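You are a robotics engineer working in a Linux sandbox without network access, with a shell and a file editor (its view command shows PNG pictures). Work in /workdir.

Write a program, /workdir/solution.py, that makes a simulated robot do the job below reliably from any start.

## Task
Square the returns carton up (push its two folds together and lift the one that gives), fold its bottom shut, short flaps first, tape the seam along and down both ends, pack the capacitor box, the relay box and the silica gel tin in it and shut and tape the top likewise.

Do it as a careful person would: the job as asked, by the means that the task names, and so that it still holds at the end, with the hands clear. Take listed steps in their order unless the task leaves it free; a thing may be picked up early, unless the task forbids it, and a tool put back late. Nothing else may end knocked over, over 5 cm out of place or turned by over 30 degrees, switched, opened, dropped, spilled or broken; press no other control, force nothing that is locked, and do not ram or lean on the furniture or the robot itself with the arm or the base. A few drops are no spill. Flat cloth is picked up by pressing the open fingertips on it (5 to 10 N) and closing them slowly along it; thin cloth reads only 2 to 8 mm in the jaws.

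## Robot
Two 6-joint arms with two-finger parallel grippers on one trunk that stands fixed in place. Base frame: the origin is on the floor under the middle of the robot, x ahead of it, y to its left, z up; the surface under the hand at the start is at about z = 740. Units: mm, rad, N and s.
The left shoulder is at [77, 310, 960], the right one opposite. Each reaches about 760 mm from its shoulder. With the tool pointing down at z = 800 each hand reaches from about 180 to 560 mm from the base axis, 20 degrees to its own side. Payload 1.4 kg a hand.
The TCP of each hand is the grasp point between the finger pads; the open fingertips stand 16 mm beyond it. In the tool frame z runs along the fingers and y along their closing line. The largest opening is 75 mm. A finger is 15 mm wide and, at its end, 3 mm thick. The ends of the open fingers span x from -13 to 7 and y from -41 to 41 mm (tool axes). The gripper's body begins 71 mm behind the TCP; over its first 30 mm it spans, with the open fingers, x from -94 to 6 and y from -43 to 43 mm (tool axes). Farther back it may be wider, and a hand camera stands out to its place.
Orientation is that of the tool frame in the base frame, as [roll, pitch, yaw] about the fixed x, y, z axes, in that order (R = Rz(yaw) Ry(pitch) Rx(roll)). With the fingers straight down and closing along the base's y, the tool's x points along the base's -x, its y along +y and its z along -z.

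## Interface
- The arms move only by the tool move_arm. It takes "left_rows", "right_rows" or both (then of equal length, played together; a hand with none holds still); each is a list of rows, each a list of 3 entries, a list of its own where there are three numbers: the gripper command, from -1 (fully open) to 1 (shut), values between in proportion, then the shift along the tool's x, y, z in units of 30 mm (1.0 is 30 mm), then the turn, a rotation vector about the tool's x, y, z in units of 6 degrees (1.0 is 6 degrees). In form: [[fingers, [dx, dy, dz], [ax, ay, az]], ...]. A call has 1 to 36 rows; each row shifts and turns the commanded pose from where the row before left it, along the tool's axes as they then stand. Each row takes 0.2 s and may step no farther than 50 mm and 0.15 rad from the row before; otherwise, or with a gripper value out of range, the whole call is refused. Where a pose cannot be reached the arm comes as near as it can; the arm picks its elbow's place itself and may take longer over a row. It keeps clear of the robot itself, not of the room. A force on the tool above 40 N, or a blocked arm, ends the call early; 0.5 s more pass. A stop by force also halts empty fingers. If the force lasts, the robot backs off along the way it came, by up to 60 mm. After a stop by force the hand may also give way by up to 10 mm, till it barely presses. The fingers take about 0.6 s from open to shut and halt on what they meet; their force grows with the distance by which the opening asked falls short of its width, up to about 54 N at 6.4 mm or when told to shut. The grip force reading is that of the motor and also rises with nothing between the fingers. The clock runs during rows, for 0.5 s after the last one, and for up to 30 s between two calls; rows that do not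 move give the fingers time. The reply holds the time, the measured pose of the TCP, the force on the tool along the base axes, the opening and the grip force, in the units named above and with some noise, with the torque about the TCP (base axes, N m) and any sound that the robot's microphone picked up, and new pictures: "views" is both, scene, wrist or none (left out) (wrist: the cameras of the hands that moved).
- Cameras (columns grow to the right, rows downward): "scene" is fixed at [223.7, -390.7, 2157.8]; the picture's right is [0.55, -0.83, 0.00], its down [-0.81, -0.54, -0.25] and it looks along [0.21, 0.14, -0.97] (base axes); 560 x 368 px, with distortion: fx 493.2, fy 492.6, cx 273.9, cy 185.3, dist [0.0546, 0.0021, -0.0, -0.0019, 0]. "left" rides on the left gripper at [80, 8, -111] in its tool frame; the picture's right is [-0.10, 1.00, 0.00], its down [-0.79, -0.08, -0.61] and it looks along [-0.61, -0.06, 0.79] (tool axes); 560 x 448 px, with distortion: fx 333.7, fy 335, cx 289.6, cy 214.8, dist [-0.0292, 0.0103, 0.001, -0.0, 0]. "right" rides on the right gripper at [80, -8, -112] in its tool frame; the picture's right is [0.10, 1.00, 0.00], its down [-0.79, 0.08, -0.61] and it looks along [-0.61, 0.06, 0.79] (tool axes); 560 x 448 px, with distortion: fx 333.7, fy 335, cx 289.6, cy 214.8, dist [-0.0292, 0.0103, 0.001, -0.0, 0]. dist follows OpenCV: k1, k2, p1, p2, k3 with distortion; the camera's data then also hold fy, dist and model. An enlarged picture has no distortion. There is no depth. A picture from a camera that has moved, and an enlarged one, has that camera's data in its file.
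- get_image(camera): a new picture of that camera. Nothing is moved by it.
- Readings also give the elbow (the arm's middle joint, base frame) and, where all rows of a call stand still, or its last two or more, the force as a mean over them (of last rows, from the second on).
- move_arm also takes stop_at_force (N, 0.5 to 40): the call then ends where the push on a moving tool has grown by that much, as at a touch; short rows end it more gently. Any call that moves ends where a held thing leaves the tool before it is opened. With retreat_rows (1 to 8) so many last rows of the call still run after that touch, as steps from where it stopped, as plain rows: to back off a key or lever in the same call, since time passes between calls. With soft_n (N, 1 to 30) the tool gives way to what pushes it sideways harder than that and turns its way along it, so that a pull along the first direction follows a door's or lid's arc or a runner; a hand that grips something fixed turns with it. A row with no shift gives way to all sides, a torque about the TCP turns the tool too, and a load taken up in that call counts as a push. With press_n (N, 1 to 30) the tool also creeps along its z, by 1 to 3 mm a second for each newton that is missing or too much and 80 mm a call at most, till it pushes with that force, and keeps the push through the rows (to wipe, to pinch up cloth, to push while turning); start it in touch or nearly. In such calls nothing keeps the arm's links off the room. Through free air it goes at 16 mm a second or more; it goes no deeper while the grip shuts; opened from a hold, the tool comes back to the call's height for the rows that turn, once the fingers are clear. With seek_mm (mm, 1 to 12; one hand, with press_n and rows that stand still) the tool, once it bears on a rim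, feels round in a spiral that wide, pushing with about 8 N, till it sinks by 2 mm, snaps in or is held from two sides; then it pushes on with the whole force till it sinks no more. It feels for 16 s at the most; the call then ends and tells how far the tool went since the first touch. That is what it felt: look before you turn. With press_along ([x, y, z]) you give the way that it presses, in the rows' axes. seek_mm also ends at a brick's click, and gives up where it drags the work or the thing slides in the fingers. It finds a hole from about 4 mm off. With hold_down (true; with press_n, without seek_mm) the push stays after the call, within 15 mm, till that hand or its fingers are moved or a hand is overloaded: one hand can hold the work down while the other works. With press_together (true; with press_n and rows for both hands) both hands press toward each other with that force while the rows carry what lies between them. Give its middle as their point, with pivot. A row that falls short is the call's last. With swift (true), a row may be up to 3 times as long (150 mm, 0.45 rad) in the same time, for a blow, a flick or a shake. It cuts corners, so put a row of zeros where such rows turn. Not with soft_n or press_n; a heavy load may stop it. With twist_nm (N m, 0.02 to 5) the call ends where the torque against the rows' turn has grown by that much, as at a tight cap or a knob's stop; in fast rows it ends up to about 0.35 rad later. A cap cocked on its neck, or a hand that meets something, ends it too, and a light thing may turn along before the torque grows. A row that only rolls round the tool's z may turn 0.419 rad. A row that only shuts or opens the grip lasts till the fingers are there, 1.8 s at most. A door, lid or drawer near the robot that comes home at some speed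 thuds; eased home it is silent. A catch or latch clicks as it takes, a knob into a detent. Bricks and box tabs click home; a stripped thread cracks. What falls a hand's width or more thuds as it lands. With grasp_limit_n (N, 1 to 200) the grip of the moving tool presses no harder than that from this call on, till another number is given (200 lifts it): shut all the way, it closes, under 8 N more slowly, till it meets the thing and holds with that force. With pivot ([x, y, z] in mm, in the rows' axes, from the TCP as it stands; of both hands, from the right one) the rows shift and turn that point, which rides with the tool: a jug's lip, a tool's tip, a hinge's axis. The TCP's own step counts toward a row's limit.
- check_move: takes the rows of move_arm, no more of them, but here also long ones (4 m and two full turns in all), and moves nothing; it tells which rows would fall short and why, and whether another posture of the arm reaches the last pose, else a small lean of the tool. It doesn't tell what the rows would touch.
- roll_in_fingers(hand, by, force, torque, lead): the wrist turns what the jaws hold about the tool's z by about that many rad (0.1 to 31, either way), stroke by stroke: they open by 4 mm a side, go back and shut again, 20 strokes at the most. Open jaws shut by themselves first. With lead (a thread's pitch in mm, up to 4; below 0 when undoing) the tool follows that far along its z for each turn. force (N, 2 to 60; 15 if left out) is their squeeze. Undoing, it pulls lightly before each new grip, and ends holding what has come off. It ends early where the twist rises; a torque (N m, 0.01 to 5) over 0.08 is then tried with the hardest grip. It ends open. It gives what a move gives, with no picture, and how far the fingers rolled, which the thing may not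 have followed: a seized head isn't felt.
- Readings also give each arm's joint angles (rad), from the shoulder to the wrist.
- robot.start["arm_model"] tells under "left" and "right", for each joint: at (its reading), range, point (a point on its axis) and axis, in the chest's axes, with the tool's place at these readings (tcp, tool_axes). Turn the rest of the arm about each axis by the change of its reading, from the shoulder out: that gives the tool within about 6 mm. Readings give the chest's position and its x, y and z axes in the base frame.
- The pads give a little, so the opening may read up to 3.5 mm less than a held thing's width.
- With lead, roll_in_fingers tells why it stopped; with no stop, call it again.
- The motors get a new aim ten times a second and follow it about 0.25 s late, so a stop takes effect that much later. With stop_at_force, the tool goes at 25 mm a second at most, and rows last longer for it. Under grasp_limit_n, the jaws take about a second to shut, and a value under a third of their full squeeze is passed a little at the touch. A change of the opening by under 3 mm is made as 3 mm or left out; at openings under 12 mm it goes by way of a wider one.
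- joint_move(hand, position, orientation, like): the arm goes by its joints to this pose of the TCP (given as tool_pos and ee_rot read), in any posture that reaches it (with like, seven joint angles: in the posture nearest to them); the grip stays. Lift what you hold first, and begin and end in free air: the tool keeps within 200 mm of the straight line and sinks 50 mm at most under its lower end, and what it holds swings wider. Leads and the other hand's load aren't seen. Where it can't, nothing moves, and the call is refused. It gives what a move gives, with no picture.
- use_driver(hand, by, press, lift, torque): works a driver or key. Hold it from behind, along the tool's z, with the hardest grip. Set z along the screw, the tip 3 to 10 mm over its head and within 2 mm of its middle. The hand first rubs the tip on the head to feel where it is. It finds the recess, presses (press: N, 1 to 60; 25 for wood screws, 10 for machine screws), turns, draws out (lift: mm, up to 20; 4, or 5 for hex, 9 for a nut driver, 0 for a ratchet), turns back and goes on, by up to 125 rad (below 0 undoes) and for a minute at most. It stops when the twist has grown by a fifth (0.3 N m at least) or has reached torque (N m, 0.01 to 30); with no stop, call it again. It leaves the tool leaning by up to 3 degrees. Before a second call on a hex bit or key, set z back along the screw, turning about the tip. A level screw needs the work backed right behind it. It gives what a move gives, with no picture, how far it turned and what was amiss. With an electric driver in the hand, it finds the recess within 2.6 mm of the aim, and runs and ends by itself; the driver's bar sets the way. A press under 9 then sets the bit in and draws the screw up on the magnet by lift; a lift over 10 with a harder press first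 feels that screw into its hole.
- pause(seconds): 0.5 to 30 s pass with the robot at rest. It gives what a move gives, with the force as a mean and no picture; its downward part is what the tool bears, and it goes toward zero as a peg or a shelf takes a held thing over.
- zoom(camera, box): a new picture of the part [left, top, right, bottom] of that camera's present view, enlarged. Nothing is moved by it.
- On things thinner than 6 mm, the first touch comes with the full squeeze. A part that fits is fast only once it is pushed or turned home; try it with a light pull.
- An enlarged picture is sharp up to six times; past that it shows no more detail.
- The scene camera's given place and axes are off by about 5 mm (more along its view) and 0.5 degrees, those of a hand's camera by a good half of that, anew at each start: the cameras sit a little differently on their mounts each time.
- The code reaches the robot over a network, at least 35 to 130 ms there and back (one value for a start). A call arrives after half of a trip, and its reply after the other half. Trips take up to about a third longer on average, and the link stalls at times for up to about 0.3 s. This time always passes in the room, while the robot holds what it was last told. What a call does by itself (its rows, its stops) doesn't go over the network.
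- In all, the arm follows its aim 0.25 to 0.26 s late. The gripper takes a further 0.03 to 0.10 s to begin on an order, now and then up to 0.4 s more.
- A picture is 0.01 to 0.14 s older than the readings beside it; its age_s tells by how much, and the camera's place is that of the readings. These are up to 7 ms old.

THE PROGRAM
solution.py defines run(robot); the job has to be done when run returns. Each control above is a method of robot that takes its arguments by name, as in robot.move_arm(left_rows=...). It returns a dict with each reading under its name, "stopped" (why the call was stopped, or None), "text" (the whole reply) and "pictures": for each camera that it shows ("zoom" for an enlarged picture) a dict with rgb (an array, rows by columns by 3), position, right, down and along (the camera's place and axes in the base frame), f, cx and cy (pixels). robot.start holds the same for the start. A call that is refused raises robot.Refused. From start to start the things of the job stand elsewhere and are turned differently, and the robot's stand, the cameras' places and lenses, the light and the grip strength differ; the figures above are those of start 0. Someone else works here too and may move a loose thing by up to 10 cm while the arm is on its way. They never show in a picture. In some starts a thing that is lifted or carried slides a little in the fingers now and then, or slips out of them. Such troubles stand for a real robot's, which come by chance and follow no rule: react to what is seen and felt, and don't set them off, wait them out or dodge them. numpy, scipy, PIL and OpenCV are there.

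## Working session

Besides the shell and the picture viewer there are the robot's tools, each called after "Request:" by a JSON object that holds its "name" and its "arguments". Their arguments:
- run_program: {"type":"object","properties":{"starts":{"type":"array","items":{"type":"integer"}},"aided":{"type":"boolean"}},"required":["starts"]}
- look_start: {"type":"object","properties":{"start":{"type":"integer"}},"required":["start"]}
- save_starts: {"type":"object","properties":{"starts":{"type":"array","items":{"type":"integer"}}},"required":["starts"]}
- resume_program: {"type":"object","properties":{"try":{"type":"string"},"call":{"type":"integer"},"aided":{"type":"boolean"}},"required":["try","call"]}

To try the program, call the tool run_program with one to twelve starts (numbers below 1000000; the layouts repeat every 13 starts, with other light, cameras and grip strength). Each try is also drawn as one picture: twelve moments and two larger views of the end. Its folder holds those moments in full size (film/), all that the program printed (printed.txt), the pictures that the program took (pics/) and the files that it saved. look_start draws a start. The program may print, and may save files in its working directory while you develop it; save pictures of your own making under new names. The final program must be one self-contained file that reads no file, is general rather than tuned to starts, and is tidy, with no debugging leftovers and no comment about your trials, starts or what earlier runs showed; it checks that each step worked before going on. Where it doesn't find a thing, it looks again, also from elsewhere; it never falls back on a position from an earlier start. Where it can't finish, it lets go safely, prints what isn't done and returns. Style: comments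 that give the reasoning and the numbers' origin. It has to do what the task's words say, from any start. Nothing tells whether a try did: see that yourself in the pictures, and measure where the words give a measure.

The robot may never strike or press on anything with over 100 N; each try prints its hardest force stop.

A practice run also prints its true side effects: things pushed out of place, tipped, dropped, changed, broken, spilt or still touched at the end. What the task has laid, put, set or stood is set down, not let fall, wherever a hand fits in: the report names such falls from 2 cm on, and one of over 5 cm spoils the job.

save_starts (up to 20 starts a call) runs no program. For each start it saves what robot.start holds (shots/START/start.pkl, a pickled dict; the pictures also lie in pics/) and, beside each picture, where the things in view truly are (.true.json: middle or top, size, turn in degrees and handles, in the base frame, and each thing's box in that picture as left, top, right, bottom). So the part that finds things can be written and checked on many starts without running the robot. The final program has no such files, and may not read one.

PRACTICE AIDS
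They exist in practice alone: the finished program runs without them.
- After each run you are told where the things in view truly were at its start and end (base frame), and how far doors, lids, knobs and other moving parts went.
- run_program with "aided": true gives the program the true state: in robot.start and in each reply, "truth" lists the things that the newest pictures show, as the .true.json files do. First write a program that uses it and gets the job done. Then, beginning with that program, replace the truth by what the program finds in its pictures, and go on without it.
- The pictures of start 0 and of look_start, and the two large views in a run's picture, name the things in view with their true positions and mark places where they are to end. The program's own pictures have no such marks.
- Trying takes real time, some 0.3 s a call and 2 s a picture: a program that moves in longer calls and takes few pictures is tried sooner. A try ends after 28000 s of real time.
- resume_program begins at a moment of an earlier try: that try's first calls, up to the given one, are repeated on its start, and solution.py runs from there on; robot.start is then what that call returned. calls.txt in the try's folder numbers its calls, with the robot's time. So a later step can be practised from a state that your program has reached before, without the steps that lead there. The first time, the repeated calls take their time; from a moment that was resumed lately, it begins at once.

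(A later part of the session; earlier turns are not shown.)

```bash
cd /workdir; cat src/h_taping.py src/j_job.py
```

```text
class Strip:
    """Lays one strip of tape, with the gun in the right hand. Stations are (u, height, swing): the place of
    the roller's axis from the middle of the carton's top, and how far the handle leans to the left.
    The roller's radius is 12 mm."""
    ROLLER = TAPING.in_tool(Gun.ROLLER)
    WEIGHTS = (TAPING.in_tool(vec(15, -8, 0)), 4), (vec(-44, 0, -70), 4)  # the gun and the hand
    # Tape sticks within some 13 mm of the seam and from 4 N on. Where it does not, these are tried: (aside, harder).
    SEARCH = (-10, 0.6), (10, 0.6), (-20, 1.0), (20, 1.0), (0, 1.6)

    def __init__(self, job, carton):
        self.job, self.arms, self.carton = job, job.arms, carton
        self.error = vec(0, 0, 0)  # where the roller is read to be, less where it is on the carton
        self.trim = self.free = vec(0, 0, 0)  # what the command needs beyond that; what it needs in free air
        self.begun = False

    def aim(self, u, height, swing):
        """Where the roller should be read to be. Pressed on the top, the gun yields sideways by 4 mm in the fingers."""
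        return vec(u, np.interp(swing, (-8, 15), (0, 4.5)), height) + self.error

    def pose(self, u, height, swing, force=0 * X):
        carton = self.carton
        R = carton.frame @ turn(Y, -swing * DEG) @ np.c_[-Z, X, -Y] @ TAPING.axes
        where = carton.at(*(self.aim(u, height, swing) + self.trim + carton.top() * Z))
        return place("right", R, self.ROLLER, where, carton.frame @ force, self.WEIGHTS)

    def read(self):
        carton = self.carton
        return (self.arms.point("right", self.ROLLER) - carton.at(0, 0, carton.top())) @ carton.frame

    def go(self, *stations, step=8):
        """Gives by how much the roller falls short of the last station."""
        self.arms.move(*[{"right": self.pose(*station)} for station in stations], step=step, settle=2)
        self.job.mind_gun()
        return self.aim(*stations[-1][:3]) - self.read()

    def lift(self, *stations, step=8):
        """Goes on through free air."""
        self.trim = vec(self.free[0], self.trim[1], self.free[2])
        self.go(*stations, step=step)

    def press(self, normal, newtons, station, pull=1.2):
        """Goes to a station on a face, against the tape's pull. The soft wrist trails and strays, which is made
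        up for as it goes. Returns False if the roller has dropped off the face."""
        short = self.go((*station, -newtons * normal + pull * np.cross(normal, Y)))
        depth = short @ normal
        if depth > 10 and pull > 0:
            return False
        self.job.expect(np.abs(short).max() < 40, "the roller has lost its way on the carton")
        self.trim = np.clip(self.trim + vec(0.5, 0.8, 0.5) * (short - depth * normal), -25, 25)
        self.error -= 0.7 * depth * normal
        return True

    def roll(self, normal, newtons, stations):
        """Rolls along a face. While the tape sticks, it is heard to rip off the roll every 20 mm; where it falls
        silent, the roller goes back and tries anew. Gives where the face ended under it, if it did."""
        sounds, search, aside, harder = self.arms.sounds, list(self.SEARCH), 0, 0
        heard, lost, i, mark = 0, 0, 1, self.read()
        while i < len(stations):
            rips, before = sounds.count("rip"), self.read()
            if not self.press(normal, newtons + harder, stations[i]):
                return before
            if sounds.count("rip") > rips:
                if i >= lost:
                    search, aside = list(self.SEARCH), 0
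                heard, mark = i, self.read()
            elif np.linalg.norm(self.read() - mark) > 27 and search:
                by, harder = search.pop(0)
                lost, i = max(lost, i), max(heard - 1, 0)
                u, height, swing = stations[i]
                here = self.read() - self.error + 14 * normal
                self.lift((here[0], here[2], swing))
                self.error[1] += by - aside
                aside = by
                self.go((u + 14 * normal[0], height + 14 * normal[2], swing))
                self.touch_down(normal, newtons + harder, stations[i])
                mark = self.read()
            i += 1

    def touch_down(self, normal, newtons, station):
        self.begun = True
        for share in (0.7, 1):
            self.press(normal, share * newtons, station, pull=0)

    def first_part(self, boxes):
        """Up the right end and along the seam to near its middle."""
        self.arms.travel({"right": self.pose(172, -66, -8)}, boxes)
        self.trim = self.free = self.go((172, -68, -8))
        self.carton, aside = self.job.eyes.off_seam(self.carton, self.arms.point("right", self.ROLLER))
        self.error[1] = self.read()[1] - aside
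        self.job.expect(abs(self.error[1]) < 32, "the tape gun has turned in the fingers")
        self.go((146, -68, -8))
        # Much more than 5 N would push the carton from under the left hand.
        self.touch_down(X, 4.8, (136, -68, -8))
        self.roll(X, 4.8, [(136, height, -8) for height in range(-68, -7, 12)])
        self.trim[1] += 6  # the joints' friction now holds the roller back the other way
        self.lift((134, 10, -6, -2.5 * X), (126, 22, -3, -1.5 * X), (112, 23, 0, -1.2 * X))
        self.touch_down(Z, 5, (112, 12, 2))
        self.job.expect(self.roll(Z, 5, [(112, 12, 2)] + [(u, 12, 8) for u in (90, 68, 46, 25)]) is None, "the roller has left the carton")
        self.press(Z, 6, (25, 12, 8), pull=-0.5)

    def second_part(self):
        """On along the seam and down the left end."""
        way = [(u, 12, np.interp(u, (-112, 0), (52, 12))) for u in (25, 0, -25, -50, -72, -94, *range(-112, -190, -10))]
        # The roller drops off the far edge when its axis is 4 to 14 mm beyond, which tells where that edge is.
        edge = self.roll(Z, 5, way)
        self.job.expect(edge is not None and abs(edge[0] + 129) < 50, "the roller has left the carton")
        self.error[0] = edge[0] + 129
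        self.lift((-150, -6, 52, -1.2 * Z), (-142, -8, 52, -1.2 * Z))
        self.touch_down(-X, 4.6, (-136, -9, 52))
        self.roll(-X, 4.8, [(-136, height, 52) for height in (-9, -22, -34, -46, -58, -67)])

    def break_off(self):
        """Drawn away by some 10 cm, the tape snaps."""
        u, _, height = self.read() - self.error
        if u > 0:
            self.lift((u + 25, height + 20, 0), (u + 45, 45, 5), (250, 45, 12), step=12)
        else:
            self.lift((u - 34, height + 10 + 30 * (u > -125), 45), (-215, max(height, 0) + 10, 32), (-205, 55, 22), step=12)
        return u


class Taping(Bench):
    """Handles the tape gun."""

    def take_gun(self, grasp, newtons=200):
        arms = self.arms
        arms.travel({"right": self.gun.pose(grasp, 70)}, self.boxes(), {"right": -0.6})
        view = self.eyes.from_hand("right")
        # The camera looks along the gun at a slant: glare bleaches it, and its height has to be fitted too.
        view.hidden |= view.rgb.min(-1) > 215
        gun, misfit = fit_outline(view, red_mask(view), self.gun, dict(x=4, y=4, yaw=2, up=3))
        seen = misfit < 0.45 and gun.near(self.gun, 45, 20)
        self.expect(self.in_place(seen, self.gun.centre), "the tape gun is not where it was")
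        self.gun = gun = gun.moved(up=np.clip(gun.centre[2] - TABLE_Z - 31, -2, 8)) if seen else self.gun
        self.gun_home = self.gun_home or gun
        arms.move({"right": gun.pose(grasp, 50)}, step=15)
        self.expect(arms.move({"right": gun.pose(grasp, 10)}, step=5, stop_at_force=14), "a finger came down on the tape gun")
        arms.move({"right": gun.pose(grasp)}, step=5)
        arms.fingers({"right": 1}, 4 if newtons > 20 else 7, grasp_limit_n=newtons)
        self.mind_gun()

    def lift_gun(self, grasp):
        self.take_gun(grasp)
        self.held["right"], self.arms.load["right"] = (self.gun, grasp), grasp.balls()
        self.arms.move({"right": self.gun.pose(grasp, 28)}, step=8)
        self.mind_gun()

    def mind_gun(self):
        self.expect(17 < self.arms.width("right") < 27, "the tape gun is not in the hand")  # its handle is 21 mm thick

    def put_gun(self, gun, grasp):
        arms = self.arms
        arms.move({"right": gun.pose(grasp, -3)}, step=5)
        arms.fingers({"right": -0.6})
        self.held.pop("right", None)
        arms.load["right"], self.gun = NOTHING, gun
        arms.move({"right": gun.pose(grasp, 70)})

    def topple_gun(self):
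        """A gun that stands on its edge is pushed over by its roll or its head, toward its place if the hand
        can get behind it. The fingertip rises as it pushes; else its friction would hold the gun down."""
        arms, gun = self.arms, self.gun
        across = gun.axes[:, 2] * np.sign(gun.axes[:, 2] @ (GUN_READY.centre - gun.centre))

        def poses(option):
            sign, along, heading, lean, roll = option
            R = down(bearing_of("right", gun.centre) + heading, lean, 0, roll)
            return [tip("right", R, gun.at(along * X) + sign * by * across + up * Z)
                    for by, up in ((-70, 90), (-70, 8), (-34, 8), (55, 62), (55, 100))]

        options = itertools.product((1, -1), (40, 70, 100), (0, -25, 25, -50, 50), range(20, 71, 10), (0, 90, -90))
        way = poses(arms.easiest("right", options, lambda option: poses(option)[:2], self.boxes(), 1, 3))
        arms.travel({"right": way[0]}, self.boxes(), {"right": 1})
        arms.move(*[{"right": pose} for pose in way[1:]], step=6)

    def flip_gun(self):
        """Pinched lightly near the end of its handle, the gun pivots between the pads. It is raised until it
        hangs head down, and the hand swings over to its other side. There it grips hard and brings the gun down.
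        If it has not swung all the way, its head lands first; so the grip is eased again for the last bit."""
        arms, before, after = self.arms, Grasp(20, -1, along=-104), Grasp(28, 1, along=-104)
        self.take_gun(before, 11)
        gun, goal = self.gun, Gun(GUN_READY.x, GUN_READY.y, GUN_READY.yaw, -self.gun.side)
        way = [(gun.at(before.at + vec(ahead, 0, up)), gun.axes @ Grasp(tilt, -1).axes)
               for ahead, up, tilt in ((15, 100, 25), (70, 200, 40), (160, 262, 60), (170, 275, 80))]
        arms.move(*[{"right": pose} for pose in way], step=12, swing=0.06, settle=5)
        arms.fingers({"right": 1}, 4, grasp_limit_n=200)
        self.held["right"], arms.load["right"] = (goal, after), after.balls()
        self.mind_gun()
        arms.travel({"right": (goal.at(after.at + vec(100, 0, 190)), goal.pose(after)[1])}, self.boxes(), step=25)
        arms.move({"right": goal.pose(after, 30)}, step=8)
        arms.fingers({"right": 1}, 4, grasp_limit_n=16)
        self.mind_gun()
        self.put_gun(goal, after)

    def carry_gun(self, goal):
        """Moves the gun to a goal, lying on its side and just clear of the table. Where one grasp does not reach
        all the way, the gun is set down and taken anew. After a fall it may have to be drawn nearer or turned over."""
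        options = vec(*itertools.product(range(-45, 46, 15), (-1, 1), range(-20, 21, 10)))
        for _ in range(9):
            gun = self.gun
            if isinstance(gun, GunOnEdge):
                self.topple_gun()
                self.find_gun()
                continue
            if gun.near(goal, 25, 10):
                return
            if gun.near(GUN_UPSIDE_DOWN, 25, 10):
                self.flip_gun()
                self.find_gun()
                continue
            # Where the plate is up, it covers the root of the handle.
            grasps = [Grasp(*option, -62 if gun.side > 0 else -88) for option in options]
            way, boxes = gun.way_to(goal if gun.side > 0 else GUN_UPSIDE_DOWN), self.table.tall + self.carton.boxes()
            gaps = [box_gaps((place.at(Gun.BALLS[:, :3]), Gun.BALLS[:, 3]), boxes).min() for place in way]
            rooms = [self.arms.room("right", *stack(place.pose(grasp, up) for grasp in grasps), boxes + place.boxes()[:2], -0.6)
                     .clip(max=gap - min(gaps[0], 0) + 12) for place, gap in zip(way, gaps) for up in (0, 70)]
            rooms = np.minimum.accumulate(rooms)[1::2].clip(max=12)
            # The hand's camera sees the gun best when the fingers lean toward its head.
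            worth = (rooms > 0) * (np.arange(len(way))[:, None] + 1) * 10 + rooms - np.abs(options - vec(25, -1, 0)) @ vec(0.05, 1, 0.2)
            last, best = np.unravel_index(worth.argmax(), worth.shape)
            if last and rooms[last, best] > 0:
                self.lift_gun(grasps[best])
                self.arms.move(*[{"right": place.pose(grasps[best], 28)} for place in self.gun.way_to(way[last])], step=15)
                self.mind_gun()
                self.put_gun(way[last], grasps[best])
            else:
                way = GUN_READY.at(Gun.HUB) - gun.at(Gun.HUB)
                self.drag("right", gun.at(Gun.HUB), 38, way * min(1, 170 / np.linalg.norm(way)), 18)
                self.find_gun()
        raise Trouble("the tape gun cannot be brought to its place")

    def return_gun(self):
        self.carry_gun(self.gun_home)
        self.find_gun()
        self.expect(self.gun.near(self.gun_home, 32, 15), "the tape gun is not back in its place")

    def taped(self):
        """Whether tape covers the seam and runs down both ends. A full tail is 60 mm long;
        those of the top run into those of the bottom."""
        seam = seam_taped(self.look(), self.carton)
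        tails = [self.eyes.tail(hand, self.carton, self.boxes()) for hand in HANDS]
        return seam and min(tails) > (94 if self.carton.under == SHUT else 50)

    def hold_down(self, place, orientations, grip, stations):
        """The left hand presses on the carton's top, through stations (height, force). It gives the poses
        that take it off again. The soft wrist gives way at a slant, so the command has to move along that
        slant while the force grows or wanes; else the fingertips would take the carton along."""
        arms, carton = self.arms, self.carton

        def poses(R, top=carton.at(*place, carton.top()), stations=stations):
            return [tip("left", R, top + height * Z, -force * Z) for height, force in stations]

        R = arms.easiest("left", orientations, poses, [], grip, 5)
        return poses(R), lambda: poses(R, arms.point("left"), ((0, -6), (45, -6)))

    def tape(self):
        """The left hand presses the long flaps shut, astride the seam, while the right one tapes. Once the
        tape holds them, it leaves the seam to the roller and holds the carton down beside it."""
        arms, shut = self.arms, self.carton.flaps == SHUT
        if shut and self.taped():
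            return
        self.bring(TAPE_SPOTS)
        self.carry_gun(GUN_READY)
        carton = self.carton
        stations = ((75, -9), (4, -9), (4, 20)) if shut else ((85, 0), (45, 0), (20, 6), (5, 16), (2, 20))
        astride, leave = self.hold_down((-35, 0), [down(carton.yaw - 90, lean) for lean in (44, 50, 56, 62)], -1, stations)
        arms.travel({"left": astride[0]}, self.boxes(), {"left": -0.25 if shut else -1})
        self.expect(self.still_there(), "the carton has been moved")
        arms.move(*[{"left": pose} for pose in astride[1:-1]], step=6)
        arms.grip["left"] = -0.25  # nearer to the seam, the fingertips have more leverage
        arms.move({"left": astride[-1]}, step=3, settle=2)
        height = arms.point("left")[2] - TABLE_Z - carton.top()
        self.expect(-12 < height < 17 and self.still_there(20), "the flaps do not go flat")
        self.lift_gun(TAPING)
        strip, boxes = Strip(self, carton.but(flaps=SHUT)), self.others() + carton.but(flaps=SHUT).boxes()
        rips = arms.sounds.count("rip")
        try:
            strip.first_part(boxes)
            self.expect(arms.sounds.count("rip") > rips + 3, "the tape does not stick")
            self.carton = strip.carton
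            orientations = [down(carton.yaw - 90, lean, -30) for lean in (38, 45, 52, 59)]
            beside, leave_beside = self.hold_down((-75, 66), orientations, 1, ((45, -9), (2, -9), (2, 17)))
            arms.move(*[{"left": pose} for pose in leave()], step=8)
            arms.fingers({"left": 1})
            leave = leave_beside
            arms.move(*[{"left": pose} for pose in beside], step=8, settle=2)
            strip.second_part()
        finally:
            # While the tape still joins the gun to the carton, the left hand must not let go.
            at_left = strip.begun and arms.width("right") > 17 and strip.break_off() <= 0
            arms.move(*[{"left": pose} for pose in leave()], step=8)
            if at_left:
                self.eyes.make_way(carton.outline(), boxes, ["left"])
                strip.go((-120, 75, 22), (40, 70, 12), (190, 45, 12), step=25)
        arms.travel({"right": self.gun.pose(TAPING, 28)}, boxes)
        self.mind_gun()
        self.put_gun(self.gun, TAPING)
        self.expect(self.taped(), "the tape does not cover the seam and both ends")


class Job(Folding, Taping, Packing):
    """The steps of the job, and what is done when one of them fails."""

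    def steps(self):
        def shut(end):
            return [("fold the %s's short flaps" % end, self.fold_short_flaps),
                    ("fold the %s's far flap" % end, lambda: self.fold_long_flap(FAR)),
                    ("fold the %s's near flap" % end, lambda: self.fold_long_flap(NEAR)),
                    ("tape the %s" % end, self.tape)]

        return [("find the things", self.survey), ("open the carton", self.square_up), ("stand it up", self.stand_up),
                ("square it up", self.true_up), *shut("bottom"), ("turn it over", self.turn_over),
                *[("pack the " + name, lambda name=name: self.pack(name)) for name in Good.SIZES],
                *shut("top"), ("put the tape gun back", self.return_gun)]

    def back_off(self, hand):
        """Takes a hand straight away from whatever it is near, by the way that frees it best."""
        arms = self.arms
        p, R = arms.pose(hand)
        ways = [length * way for length in (0, 60, 120, 200) for way in (Z, -R[:, 2], unit(Z - R[:, 2]))]

        def worth(by):
            q, spare = inverse(hand, *stack((p + t * by, R) for t in (0.25, 0.5, 0.75, 1)))
            gaps = arm_gaps(hand, arms.balls(hand, q), self.boxes()).min(-1)
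            return min(gaps[-1], 25) + min(gaps.min(), 0) + 1000 * min(spare.min() - 0.02, 0) - 0.02 * np.linalg.norm(by)

        arms.move({hand: (p, R)}, step=10)
        arms.move({hand: (p + max(ways, key=worth), R)}, step=10, stop_at_force=15)

    def let_go(self):
        """Frees both hands. What they carry is set down where it was picked up."""
        arms = self.arms
        arms.wait(1.5)  # jaws that have lost their hold take a second to shut
        arms.unsure.update(HANDS)
        for hand in HANDS:
            if hand in self.held and arms.width(hand) < 10:
                del self.held[hand]
                arms.load[hand] = NOTHING
        for hand in sorted(HANDS, key=lambda hand: hand not in self.held):
            if hand not in self.held and arms.grip[hand] > 0 and arms.width(hand) > 1:
                arms.fingers({hand: max(0.6 - arms.width(hand) / 37.5, -1)})
            self.back_off(hand)
        for hand, (thing, hold) in list(self.held.items()):
            arms.travel({hand: thing.pose(hold, 40)}, self.boxes(), step=25)
            if isinstance(thing, Gun):
                self.put_gun(thing, hold)
            else:
                self.put_good(hand, thing, hold, [thing.pose(hold, 70)])

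    def recover(self):
        """Finds out anew where the carton and the gun are."""
        carton = self.carton
        if carton.flaps == carton.under == OPEN and carton.skew > 35:
            self.look(carton.but(pitch=0), carton.but(pitch=90), carton.but(pitch=0, skew=2), skew=8)
        elif carton.skew > 35 and SHUT not in (carton.flaps, carton.under):
            self.look(skew=5)
        else:
            self.look()
        self.find_gun()

    def attempt(self, name, step):
        self.missed = []
        for self.trial in (0, 1, 2, 3, 4, 4, 4):
            try:
                if self.trial and self.gun:
                    self.let_go()
                    self.recover()
                step()
                return True
            except (Trouble, self.arms.robot.Refused) as trouble:
                print("Trying to %s: %s." % (name, trouble))
        return False

    def stand_back(self):
        if self.gun:
            self.let_go()
            self.eyes.make_way(self.carton.outline(), self.boxes())


def run(robot):
    job = Job(robot)
    steps = job.steps()
    undone = [name for name, _ in itertools.dropwhile(lambda step: job.attempt(*step), steps)]
    job.attempt("stand back", job.stand_back)
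    print("Not done: %s." % ", ".join(undone) if undone else "The carton is packed and taped.")
```

```bash
cd /workdir; sed -n 240,451p src/d_pictures.py; grep -n "class Gun" src/c_things.py; sed -n '/^class Gun/,$p' src/c_things.py
```

```text
    board = colours(view)[0] | (light > 5.35) & (red > -0.012) & (blue < -0.06)
    patches = blobs(opened(board & ~view.hidden, 5), 3000)
    if not patches:
        return np.zeros((0, 2))
    patch = np.any(patches, 0)
    hull = cv2.fillConvexPoly(np.zeros(patch.shape, np.uint8), cv2.convexHull(cv2.findNonZero(np.uint8(patch))), 1)
    clear = cv2.erode(np.uint8(~view.hidden), np.ones((15, 15)), borderValue=0) > 0
    sharp = np.linalg.norm(np.gradient(tones, axis=(0, 1)), axis=(0, 3)) > 0.02
    rim = patch & (cv2.erode(np.uint8(patch), np.ones((3, 3))) == 0) & (cv2.erode(hull, np.ones((7, 7))) == 0)
    return np.argwhere(rim & clear & sharp)[::5, ::-1].astype(float)


def outside(view, pixels, points):
    """How far pixels lie outside the outline of a flat convex solid, in pixels, more or less."""
    rays, places = points - view.position, view.on_level(pixels, TABLE_Z)
    shadow = (view.position + rays * (TABLE_Z - view.position[2]) / rays[:, 2:])[:, :2]
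    sides = ConvexHull(shadow).equations
    return (places[:, :2] @ sides[:, :2].T + sides[:, 2]).max(1) * view.K[0, 0] / np.linalg.norm(places - view.position, axis=1)


def fit_joints(shots, flat):
    """The joint errors that make the flat carton fit the hands' pictures ({hand: [(view, pose as read)]}),
    and the carton where the hands find it. Gives also the median misfit, in pixels."""
    # How large the unknowns usually are: of each arm the joints' errors and its camera's shift and turn,
    # as fitted to many pictures; the scene camera's error in x, y and yaw; the blur of the edges.
    usual = np.r_[2 * (0.6, 0.8, 0.8, 2.5, 2.2, 2.3, 3, 3, 3, 0.35, 0.35, 0.35), 12, 12, 0.6, 1]
    data = [(i, hand, view, pose, inverse(hand, *pose)[0], board_edge(view)) for i, hand in enumerate(HANDS) for view, pose in shots[hand]]

    def misfits(unknowns):
        arms, (x, y, yaw, blur) = unknowns[:24].reshape(2, 4, 3), unknowns[24:]
        points = flat.moved(x=x, y=y, yaw=yaw).outline().reshape(-1, 3)
        for i, hand, view, pose, q, edge in data:
            p, R = forward(hand, q + arms[i, :2].ravel() * DEG)[:2]
            mounted = p + R @ arms[i, 2], R @ Rotation.from_rotvec(arms[i, 3] * DEG).as_matrix()
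            yield outside(view.carried(pose, mounted), edge, points) - blur

    def cost(scaled, within):
        # Neighbouring pixels share their errors, so that some 60 of them tell as much as one.
        misfit = np.concatenate(list(misfits(scaled * usual)))
        return np.r_[0.13 * misfit / np.sqrt(1 + (misfit / within) ** 2), scaled]

    scaled = 0 * usual
    for within in (40, 10, 3):
        scaled = least_squares(cost, scaled, args=[within], ftol=1e-3, max_nfev=8).x
    found = scaled * usual
    errors = {hand: found[12 * i:12 * i + 6] * DEG for i, hand in enumerate(HANDS)}
    return errors, flat.moved(x=found[24], y=found[25]), np.median(np.abs(np.concatenate([[99], *misfits(found)])))


def match_gun(view):
    """The gun that best fits a picture, either way up, and its misfit. Its red parts tell its pose.
    The handle alone would fit either way round, so half of the roll round the hub has to be yellow too."""
    places = grid(np.arange(100, 1000, CELL), np.arange(-950, 200, CELL), TABLE_Z + 48)
    red, yellow = red_mask(view), board_mask(view)
    votes = [np.float32(np.where(view.sample(mask, places) > 0.5, 1, -0.6) * view.sees(places)) for mask in (red, yellow)]
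    fits = []
    for side in (1, -1):
        matches = []
        for yaw in range(-180, 180, 10):
            gun, shapes = Gun(0, 0, yaw, side), np.zeros((2, 81, 81), np.float32)
            for part in gun.outline():
                cv2.fillConvexPoly(shapes[0], cv2.convexHull(np.int32(part[:, 1::-1] / CELL + 40.5)), 1)
            shapes[1][tuple(np.int32(gun.circle(46)[:, :2].T / CELL + 40.5))] = 3
            scores = sum(cv2.filter2D(vote, -1, shape, borderType=cv2.BORDER_CONSTANT) for vote, shape in zip(votes, shapes))
            _, score, _, (j, i) = cv2.minMaxLoc(scores)
            matches.append((score, *places[i, j, :2], yaw))
        gun, rest = Gun(*max(matches)[1:], side), copy.copy(view)
        for _ in range(2 if side < 0 else 1):
            gun, misfit = fit_outline(rest, red, gun, dict(x=5, y=5, yaw=4))
            # Seen at a slant, a plate that is up hides more of the handle.
            rest.hidden = view.hidden | (view.drawn([corners(gun.at(vec(54, -8, 30)), vec(96, 32, 0), gun.axes)]) > red)
        roll = view.sample(yellow, gun.circle(46)[None])[0][view.sees(gun.circle(46))]
        fits.append((gun, misfit + max(0.5 - (roll.sum() + 0.5) / (len(roll) + 1), 0)))
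    if min(misfit for _, misfit in fits) > 0.4:
        fits += fits_on_edge(view)
    return min(fits, key=lambda fit: fit[1])


def fits_on_edge(view):
    """Fits a standing gun to each patch of red and orange. Half of its handle has to show red,
    and since its outline is less telling than that of the red parts, its misfit counts more."""
    red, orange, fits = red_mask(view), colours(view)[1], []
    for blob in blobs((red | board_mask(view)) & ~view.hidden, 1500):
        if red[blob].mean() > 0.04 and orange[blob].mean() > 0.25:
            x, y, _ = view.on_level(np.argwhere(blob).mean(0)[::-1], TABLE_Z + 60)
            for yaw, tilt in itertools.product(range(0, 360, 90), GunOnEdge.TILTS):
                gun, misfit = fit_outline(view, blob, GunOnEdge(x, y, yaw, tilt), dict(x=10, y=10, yaw=15))
                handle = view.drawn(gun.outline()[1:]) > view.drawn(gun.outline()[:1])
                fits.append((gun, 1.4 * misfit + max(0.5 - (red & handle).sum() / (handle.sum() + 1), 0)))
    return fits


def edge_tensor(tones, seen):
    """Products of a picture's slopes, from which the strength of an edge in any direction follows.
    Strong slopes count no more than clear ones."""
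    slopes = np.stack(np.gradient(tones, axis=(0, 1)), -1) * seen[..., None, None]
    tensor = np.einsum("ijca,ijcb->ijab", slopes, slopes)[..., [0, 0, 1], [0, 1, 1]]
    return np.float32(tensor / (tensor[..., :1] + tensor[..., 2:] + 0.03 ** 2))


def edge_strength(tensor, a, b):
    """From 0 to 1, for edges whose unit normals are (a, b) along the picture's rows and columns."""
    return (tensor * np.stack([a * a, 2 * a * b, b * b], -1)).sum(-1) ** 2


def good_colour(name, tones):
    red, blue, _ = np.moveaxis(tones, -1, 0)
    return np.clip((blue - red - 0.12) / 0.2 if name == "relay box" else 1.8 - np.hypot(red, blue) / 0.16, 0, 1)


def match_rim(view, guess, reach, cell, spin=10):
    """Looks from above for a good within `reach` and `spin` of a guess: an edge all round its top face,
    with the right colour just inside. Gives the best match and its score, from 0 to 1."""
    span = np.arange(-reach - 110, reach + 110, cell)
    places = guess.top + grid(span, span, 0)
    scale = view.K[0, 0] / np.linalg.norm(guess.top - view.position)
    tones, seen = view.sample(view.tones(max(0.6, 0.7 * cell * scale)), places), view.sees(places)
    tensor, colour = edge_tensor(tones, seen), np.float32(good_colour(guess.name, tones) * seen)
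    if guess.name == "capacitor box" and seen.any():
        # The white box is brighter than what is round it, unless that too is bleached (5.55 is full scale).
        colour *= np.clip((tones[..., 2] - min(np.median(tones[seen, 2]), 5.1 - view.cast[2])) / 0.3, 0, 1)

    def at(image, points):
        cells = np.float32((points - places[0, 0]) / cell)
        return cv2.remap(image, cells[..., 1], cells[..., 0], cv2.INTER_LINEAR)

    def scores(tops, yaw):
        points, normals = guess.moved(yaw=yaw).rim()
        points = tops[:, None] + points
        sides = edge_strength(at(tensor, points), *normals.T[:2]).reshape(-1, 4, 8).mean(-1)
        return (0.7 * sides.mean(1) + 0.3 * sides.min(1)) * (0.25 + 0.75 * at(colour, points - 3 * normals).mean(1))

    # Only the places with most of the right colour round them are tried.
    likely = cv2.blur(colour, (int(60 / cell),) * 2) + 1e-3 * seen - 2 * (np.abs(places - guess.top).max(-1) > reach)
    tops = places.reshape(-1, 3)[np.argsort(-likely, None)[:min(8000, int(2 * reach / cell) ** 2)]]
    yaws = [0] if guess.round else range(-spin, spin + 1, 4)
    rough = np.array([scores(tops, yaw) for yaw in yaws])
    i, j = np.unravel_index(rough.argmax(), rough.shape)
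    x, y, yaw = best_of(lambda by: -scores(tops[[j]] + vec(*by[:2], 0), yaws[i] + by[2])[0], vec(cell, cell, 2))
    top = tops[j] + vec(x, y, 0)
    return Good(guess.name, top, guess.yaw + yaws[i] + yaw), scores(top[None], yaws[i] + yaw)[0]


def match_solid(view, guess, reach=34):
    """Looks from near by for a good close to a guess, by all those of its edges that are in sight: its top face
    alone is too easily taken for its foot or its label. Gives the best match and its score, from 0 to 1."""
    tones, toward = view.tones(1.5), unit(view.position - guess.top)
    tensor = edge_tensor(1.5 * tones, ~view.hidden)
    maps = np.float32(np.dstack([tensor, good_colour(guess.name, tones)]))

    def at(pixels):
        return cv2.remap(maps, *np.moveaxis(np.float32(pixels), -1, 0), cv2.INTER_LINEAR)

    def scores(tops, yaw):
        good = guess.moved(yaw=yaw)
        (rim, normals), (points, ways) = good.rim(), good.edges(view.position)
        pixels = view.pixels(tops[:, None] + points)
        across, down = (view.pixels(guess.top + points + ways) - view.pixels(guess.top + points)).T
        edges = edge_strength(at(pixels)[..., :3], across / np.hypot(across, down), -down / np.hypot(across, down))
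        edges = np.where(view.sees(tops[:, None] + points), edges, 0.4)
        colour = at(view.pixels(tops[:, None] + rim - 3 * normals))[..., 3].mean(1)
        off = tops - guess.top
        return edges.mean(1) * (0.5 + 0.5 * colour) - (off[:, 2] / 45) ** 2 - (off ** 2).sum(1) / 150 ** 2

    span = np.arange(-reach, reach + 1, 2)
    tops = np.vstack([guess.top + grid(span, span, 0).reshape(-1, 3) + nearer * toward for nearer in (-10, -5, 0, 5, 10)])
    yaws = [0] if guess.round else range(-9, 10, 3)
    rough = np.array([scores(tops, yaw) for yaw in yaws])
    i, j = np.unravel_index(rough.argmax(), rough.shape)
    x, y, nearer, yaw = best_of(lambda by: -scores(tops[[j]] + vec(*by[:2], 0) + by[2] * toward, yaws[i] + by[3])[0], vec(1, 1, 3, 1.5))
    top = tops[j] + vec(x, y, 0) + nearer * toward
    return Good(guess.name, top, guess.yaw + yaws[i] + yaw), scores(top[None], yaws[i] + yaw)[0]


class Table:
    """Where the table's mat is bare, and what stands up behind the work."""

    def __init__(self, view, carton):
        self.bare = np.ones(MAP.shape[:2], bool)  # until it is seen not to be
        self.edge = 0
        self.update(view, carton)
        # The near edge: the first row of the map that is mostly mat.
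        counts = (self.bare & view.sees(MAP)).sum(1)
        self.edge = np.argmax(counts > 0.6 * np.percentile(counts, 80))
        self.near = min(MAP[self.edge, 0, 0], 370)
        # What reaches in from behind (the leaflet on its stand) may be as tall as that, 280 mm.
        self.tall = []
        for part in blobs(self.update(view, carton) & (MAP[..., 0] > 560) & (np.abs(MAP[..., 1] + 285) < 415), 300):
            if part[-3:].any():
                middle, size, angle = cv2.minAreaRect(MAP[part][:, :2].astype(np.float32))
                self.tall.append(box((*middle, TABLE_Z + 140), (*size, 280), turn(Z, angle * DEG)))

    def update(self, view, carton):
        """Takes in what a picture shows beside the carton. Gives the places that are taken."""
        red, blue, light = np.moveaxis(view.sample(view.tones(1.5), MAP), -1, 0)
        behind = view.sample(view.drawn([carton.outline().reshape(-1, 3)]) | view.hidden, MAP) > 0
        seen = view.sees(MAP) & ~(cv2.dilate(behind.astype(np.uint8), np.ones((7, 7))) > 0)
        # The mat is green, though glare may bleach it nearly white.
        green = (red + blue < np.interp(light, (-0.3, -0.1), (-0.15, -0.06))) & (red < 0.04) & (blue < -0.03)
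        self.bare[seen] = green[seen]
        taken = ~self.bare
        taken[:self.edge] = False
        taken = np.any([np.zeros_like(taken), *blobs(opened(taken, 6), 80)], 0)
        outside, inside = (cv2.distanceTransform(m.astype(np.uint8), cv2.DIST_L2, 5) for m in (~taken, taken))
        self.gaps = CELL * (outside - inside)
        return taken

    def gap(self, points):
        """The distance from these places to the nearest that was not bare (below 0 inside those)."""
        cells = np.round((points[..., :2] - MAP[0, 0, :2]) / CELL).astype(int)
        i, j = np.moveaxis(np.clip(cells, 0, np.array(self.gaps.shape) - 1), -1, 0)
        return self.gaps[i, j]
156:class Gun:
197:class GunOnEdge(Gun):
class Gun:
    """The tape gun. In its own frame x runs from the handle to the head and z is up as it lies on its
    side plate; the sizes were measured in the pictures. Plate up (side = -1), it is its mirror image."""
    HUB, HANDLE, ROLLER = vec(33, 11, 27), vec(-90, -17, 0), vec(139, -49, 0)
    BALLS = vec([-138, -17, 0, 20], [-100, -17, 0, 20], [105, -30, 0, 28], [139, -49, 0, 26],
                *[[33 + 30 * x, 11 + 30 * y, 0, 29] for x, y, _ in CIRCLE[::4]])

    def __init__(self, x, y, yaw, side=1, up=0.0):
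        self.x, self.y, self.yaw, self.side = x, y, yaw, side
        self.centre, self.axes = vec(x, y, TABLE_Z + 29 + up), turn(Z, yaw * DEG)

    def at(self, points):
        return self.centre + (points * vec(1, self.side, 1)) @ self.axes.T

    def moved(self, x=0.0, y=0.0, yaw=0.0, up=0.0):
        return Gun(self.x + x, self.y + y, self.yaw + yaw, self.side, up)

    def near(self, other, mm, degrees):
        return self.side == other.side and np.linalg.norm(other.centre - self.centre) < mm and abs(wrap(other.yaw - self.yaw)) < degrees

    def way_to(self, goal):
        return [self.moved(t * (goal.x - self.x), t * (goal.y - self.y), t * wrap(goal.yaw - self.yaw)) for t in np.linspace(0, 1, 7)]

    def boxes(self):
        parts = ((33, 11, 0), (108, 108, 58)), ((120, -35, 0), (65, 55, 58)), (self.HANDLE, (130, 21, 29))
        return [box(self.at(middle), size, self.axes) for middle, size in parts]

    def circle(self, radius):
        """Points round the hub, on the roll's upper face. Where the plate is up, it covers them up to y = 26."""
        points = self.HUB + radius * CIRCLE
        return self.at(points if self.side > 0 else points[points[:, 1] > 24])

    def outline(self):
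        """Its red parts: the hub of the roll and the handle, of which the plate may cover 17 mm."""
        covered = 8.5 * (self.side < 0) * X
        return [self.circle(36), corners(self.at(self.HANDLE - covered), vec(65, 10.5, 14.5) - covered, self.axes)]

    def pose(self, grasp, up=0.0):
        return self.at(grasp.at) + up * Z, self.axes @ grasp.axes


class GunOnEdge(Gun):
    """After a fall, the gun may stand on any two of its roll, its roller and the end of its handle."""
    TILTS = 21, -50, 187  # how far its head is then raised, by its sizes

    def __init__(self, x, y, yaw, tilt):
        super().__init__(x, y, yaw)
        self.tilt, self.axes = tilt, self.axes @ turn(Y, -tilt * DEG) @ turn(X, -90 * DEG)
        self.centre[2] += TABLE_Z - np.vstack(self.outline())[:, 2].min()

    def moved(self, x, y, yaw):
        return GunOnEdge(self.x + x, self.y + y, self.yaw + yaw, self.tilt)

    def outline(self):
        """The tape, from its roll to the roller, and the handle."""
        tape = [vec(x, y, z) + radius * CIRCLE for (x, y, _), radius in ((self.HUB, 54), (self.ROLLER, 12)) for z in (-24, 24)]
        return [self.at(np.vstack(tape)), super().outline()[1]]


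class Grasp:
    """The hand on the gun's handle, in the gun's frame. The fingers are tilted toward the head,
    and to the side; facing is 1 with the hand's camera toward the head, and -1 the other way round."""

    def __init__(self, tilt, facing, side=0.0, along=-62):
        self.at = vec(along, -17, -2)
        self.axes = turn(X, -side * DEG) @ frame_of(-facing * Y, turn(Y, -tilt * DEG) @ -Z)

    def in_tool(self, points):
        return (points - self.at) @ self.axes

    def balls(self):
        return np.c_[self.in_tool(Gun.BALLS[:, :3]), Gun.BALLS[:, 3]]
```

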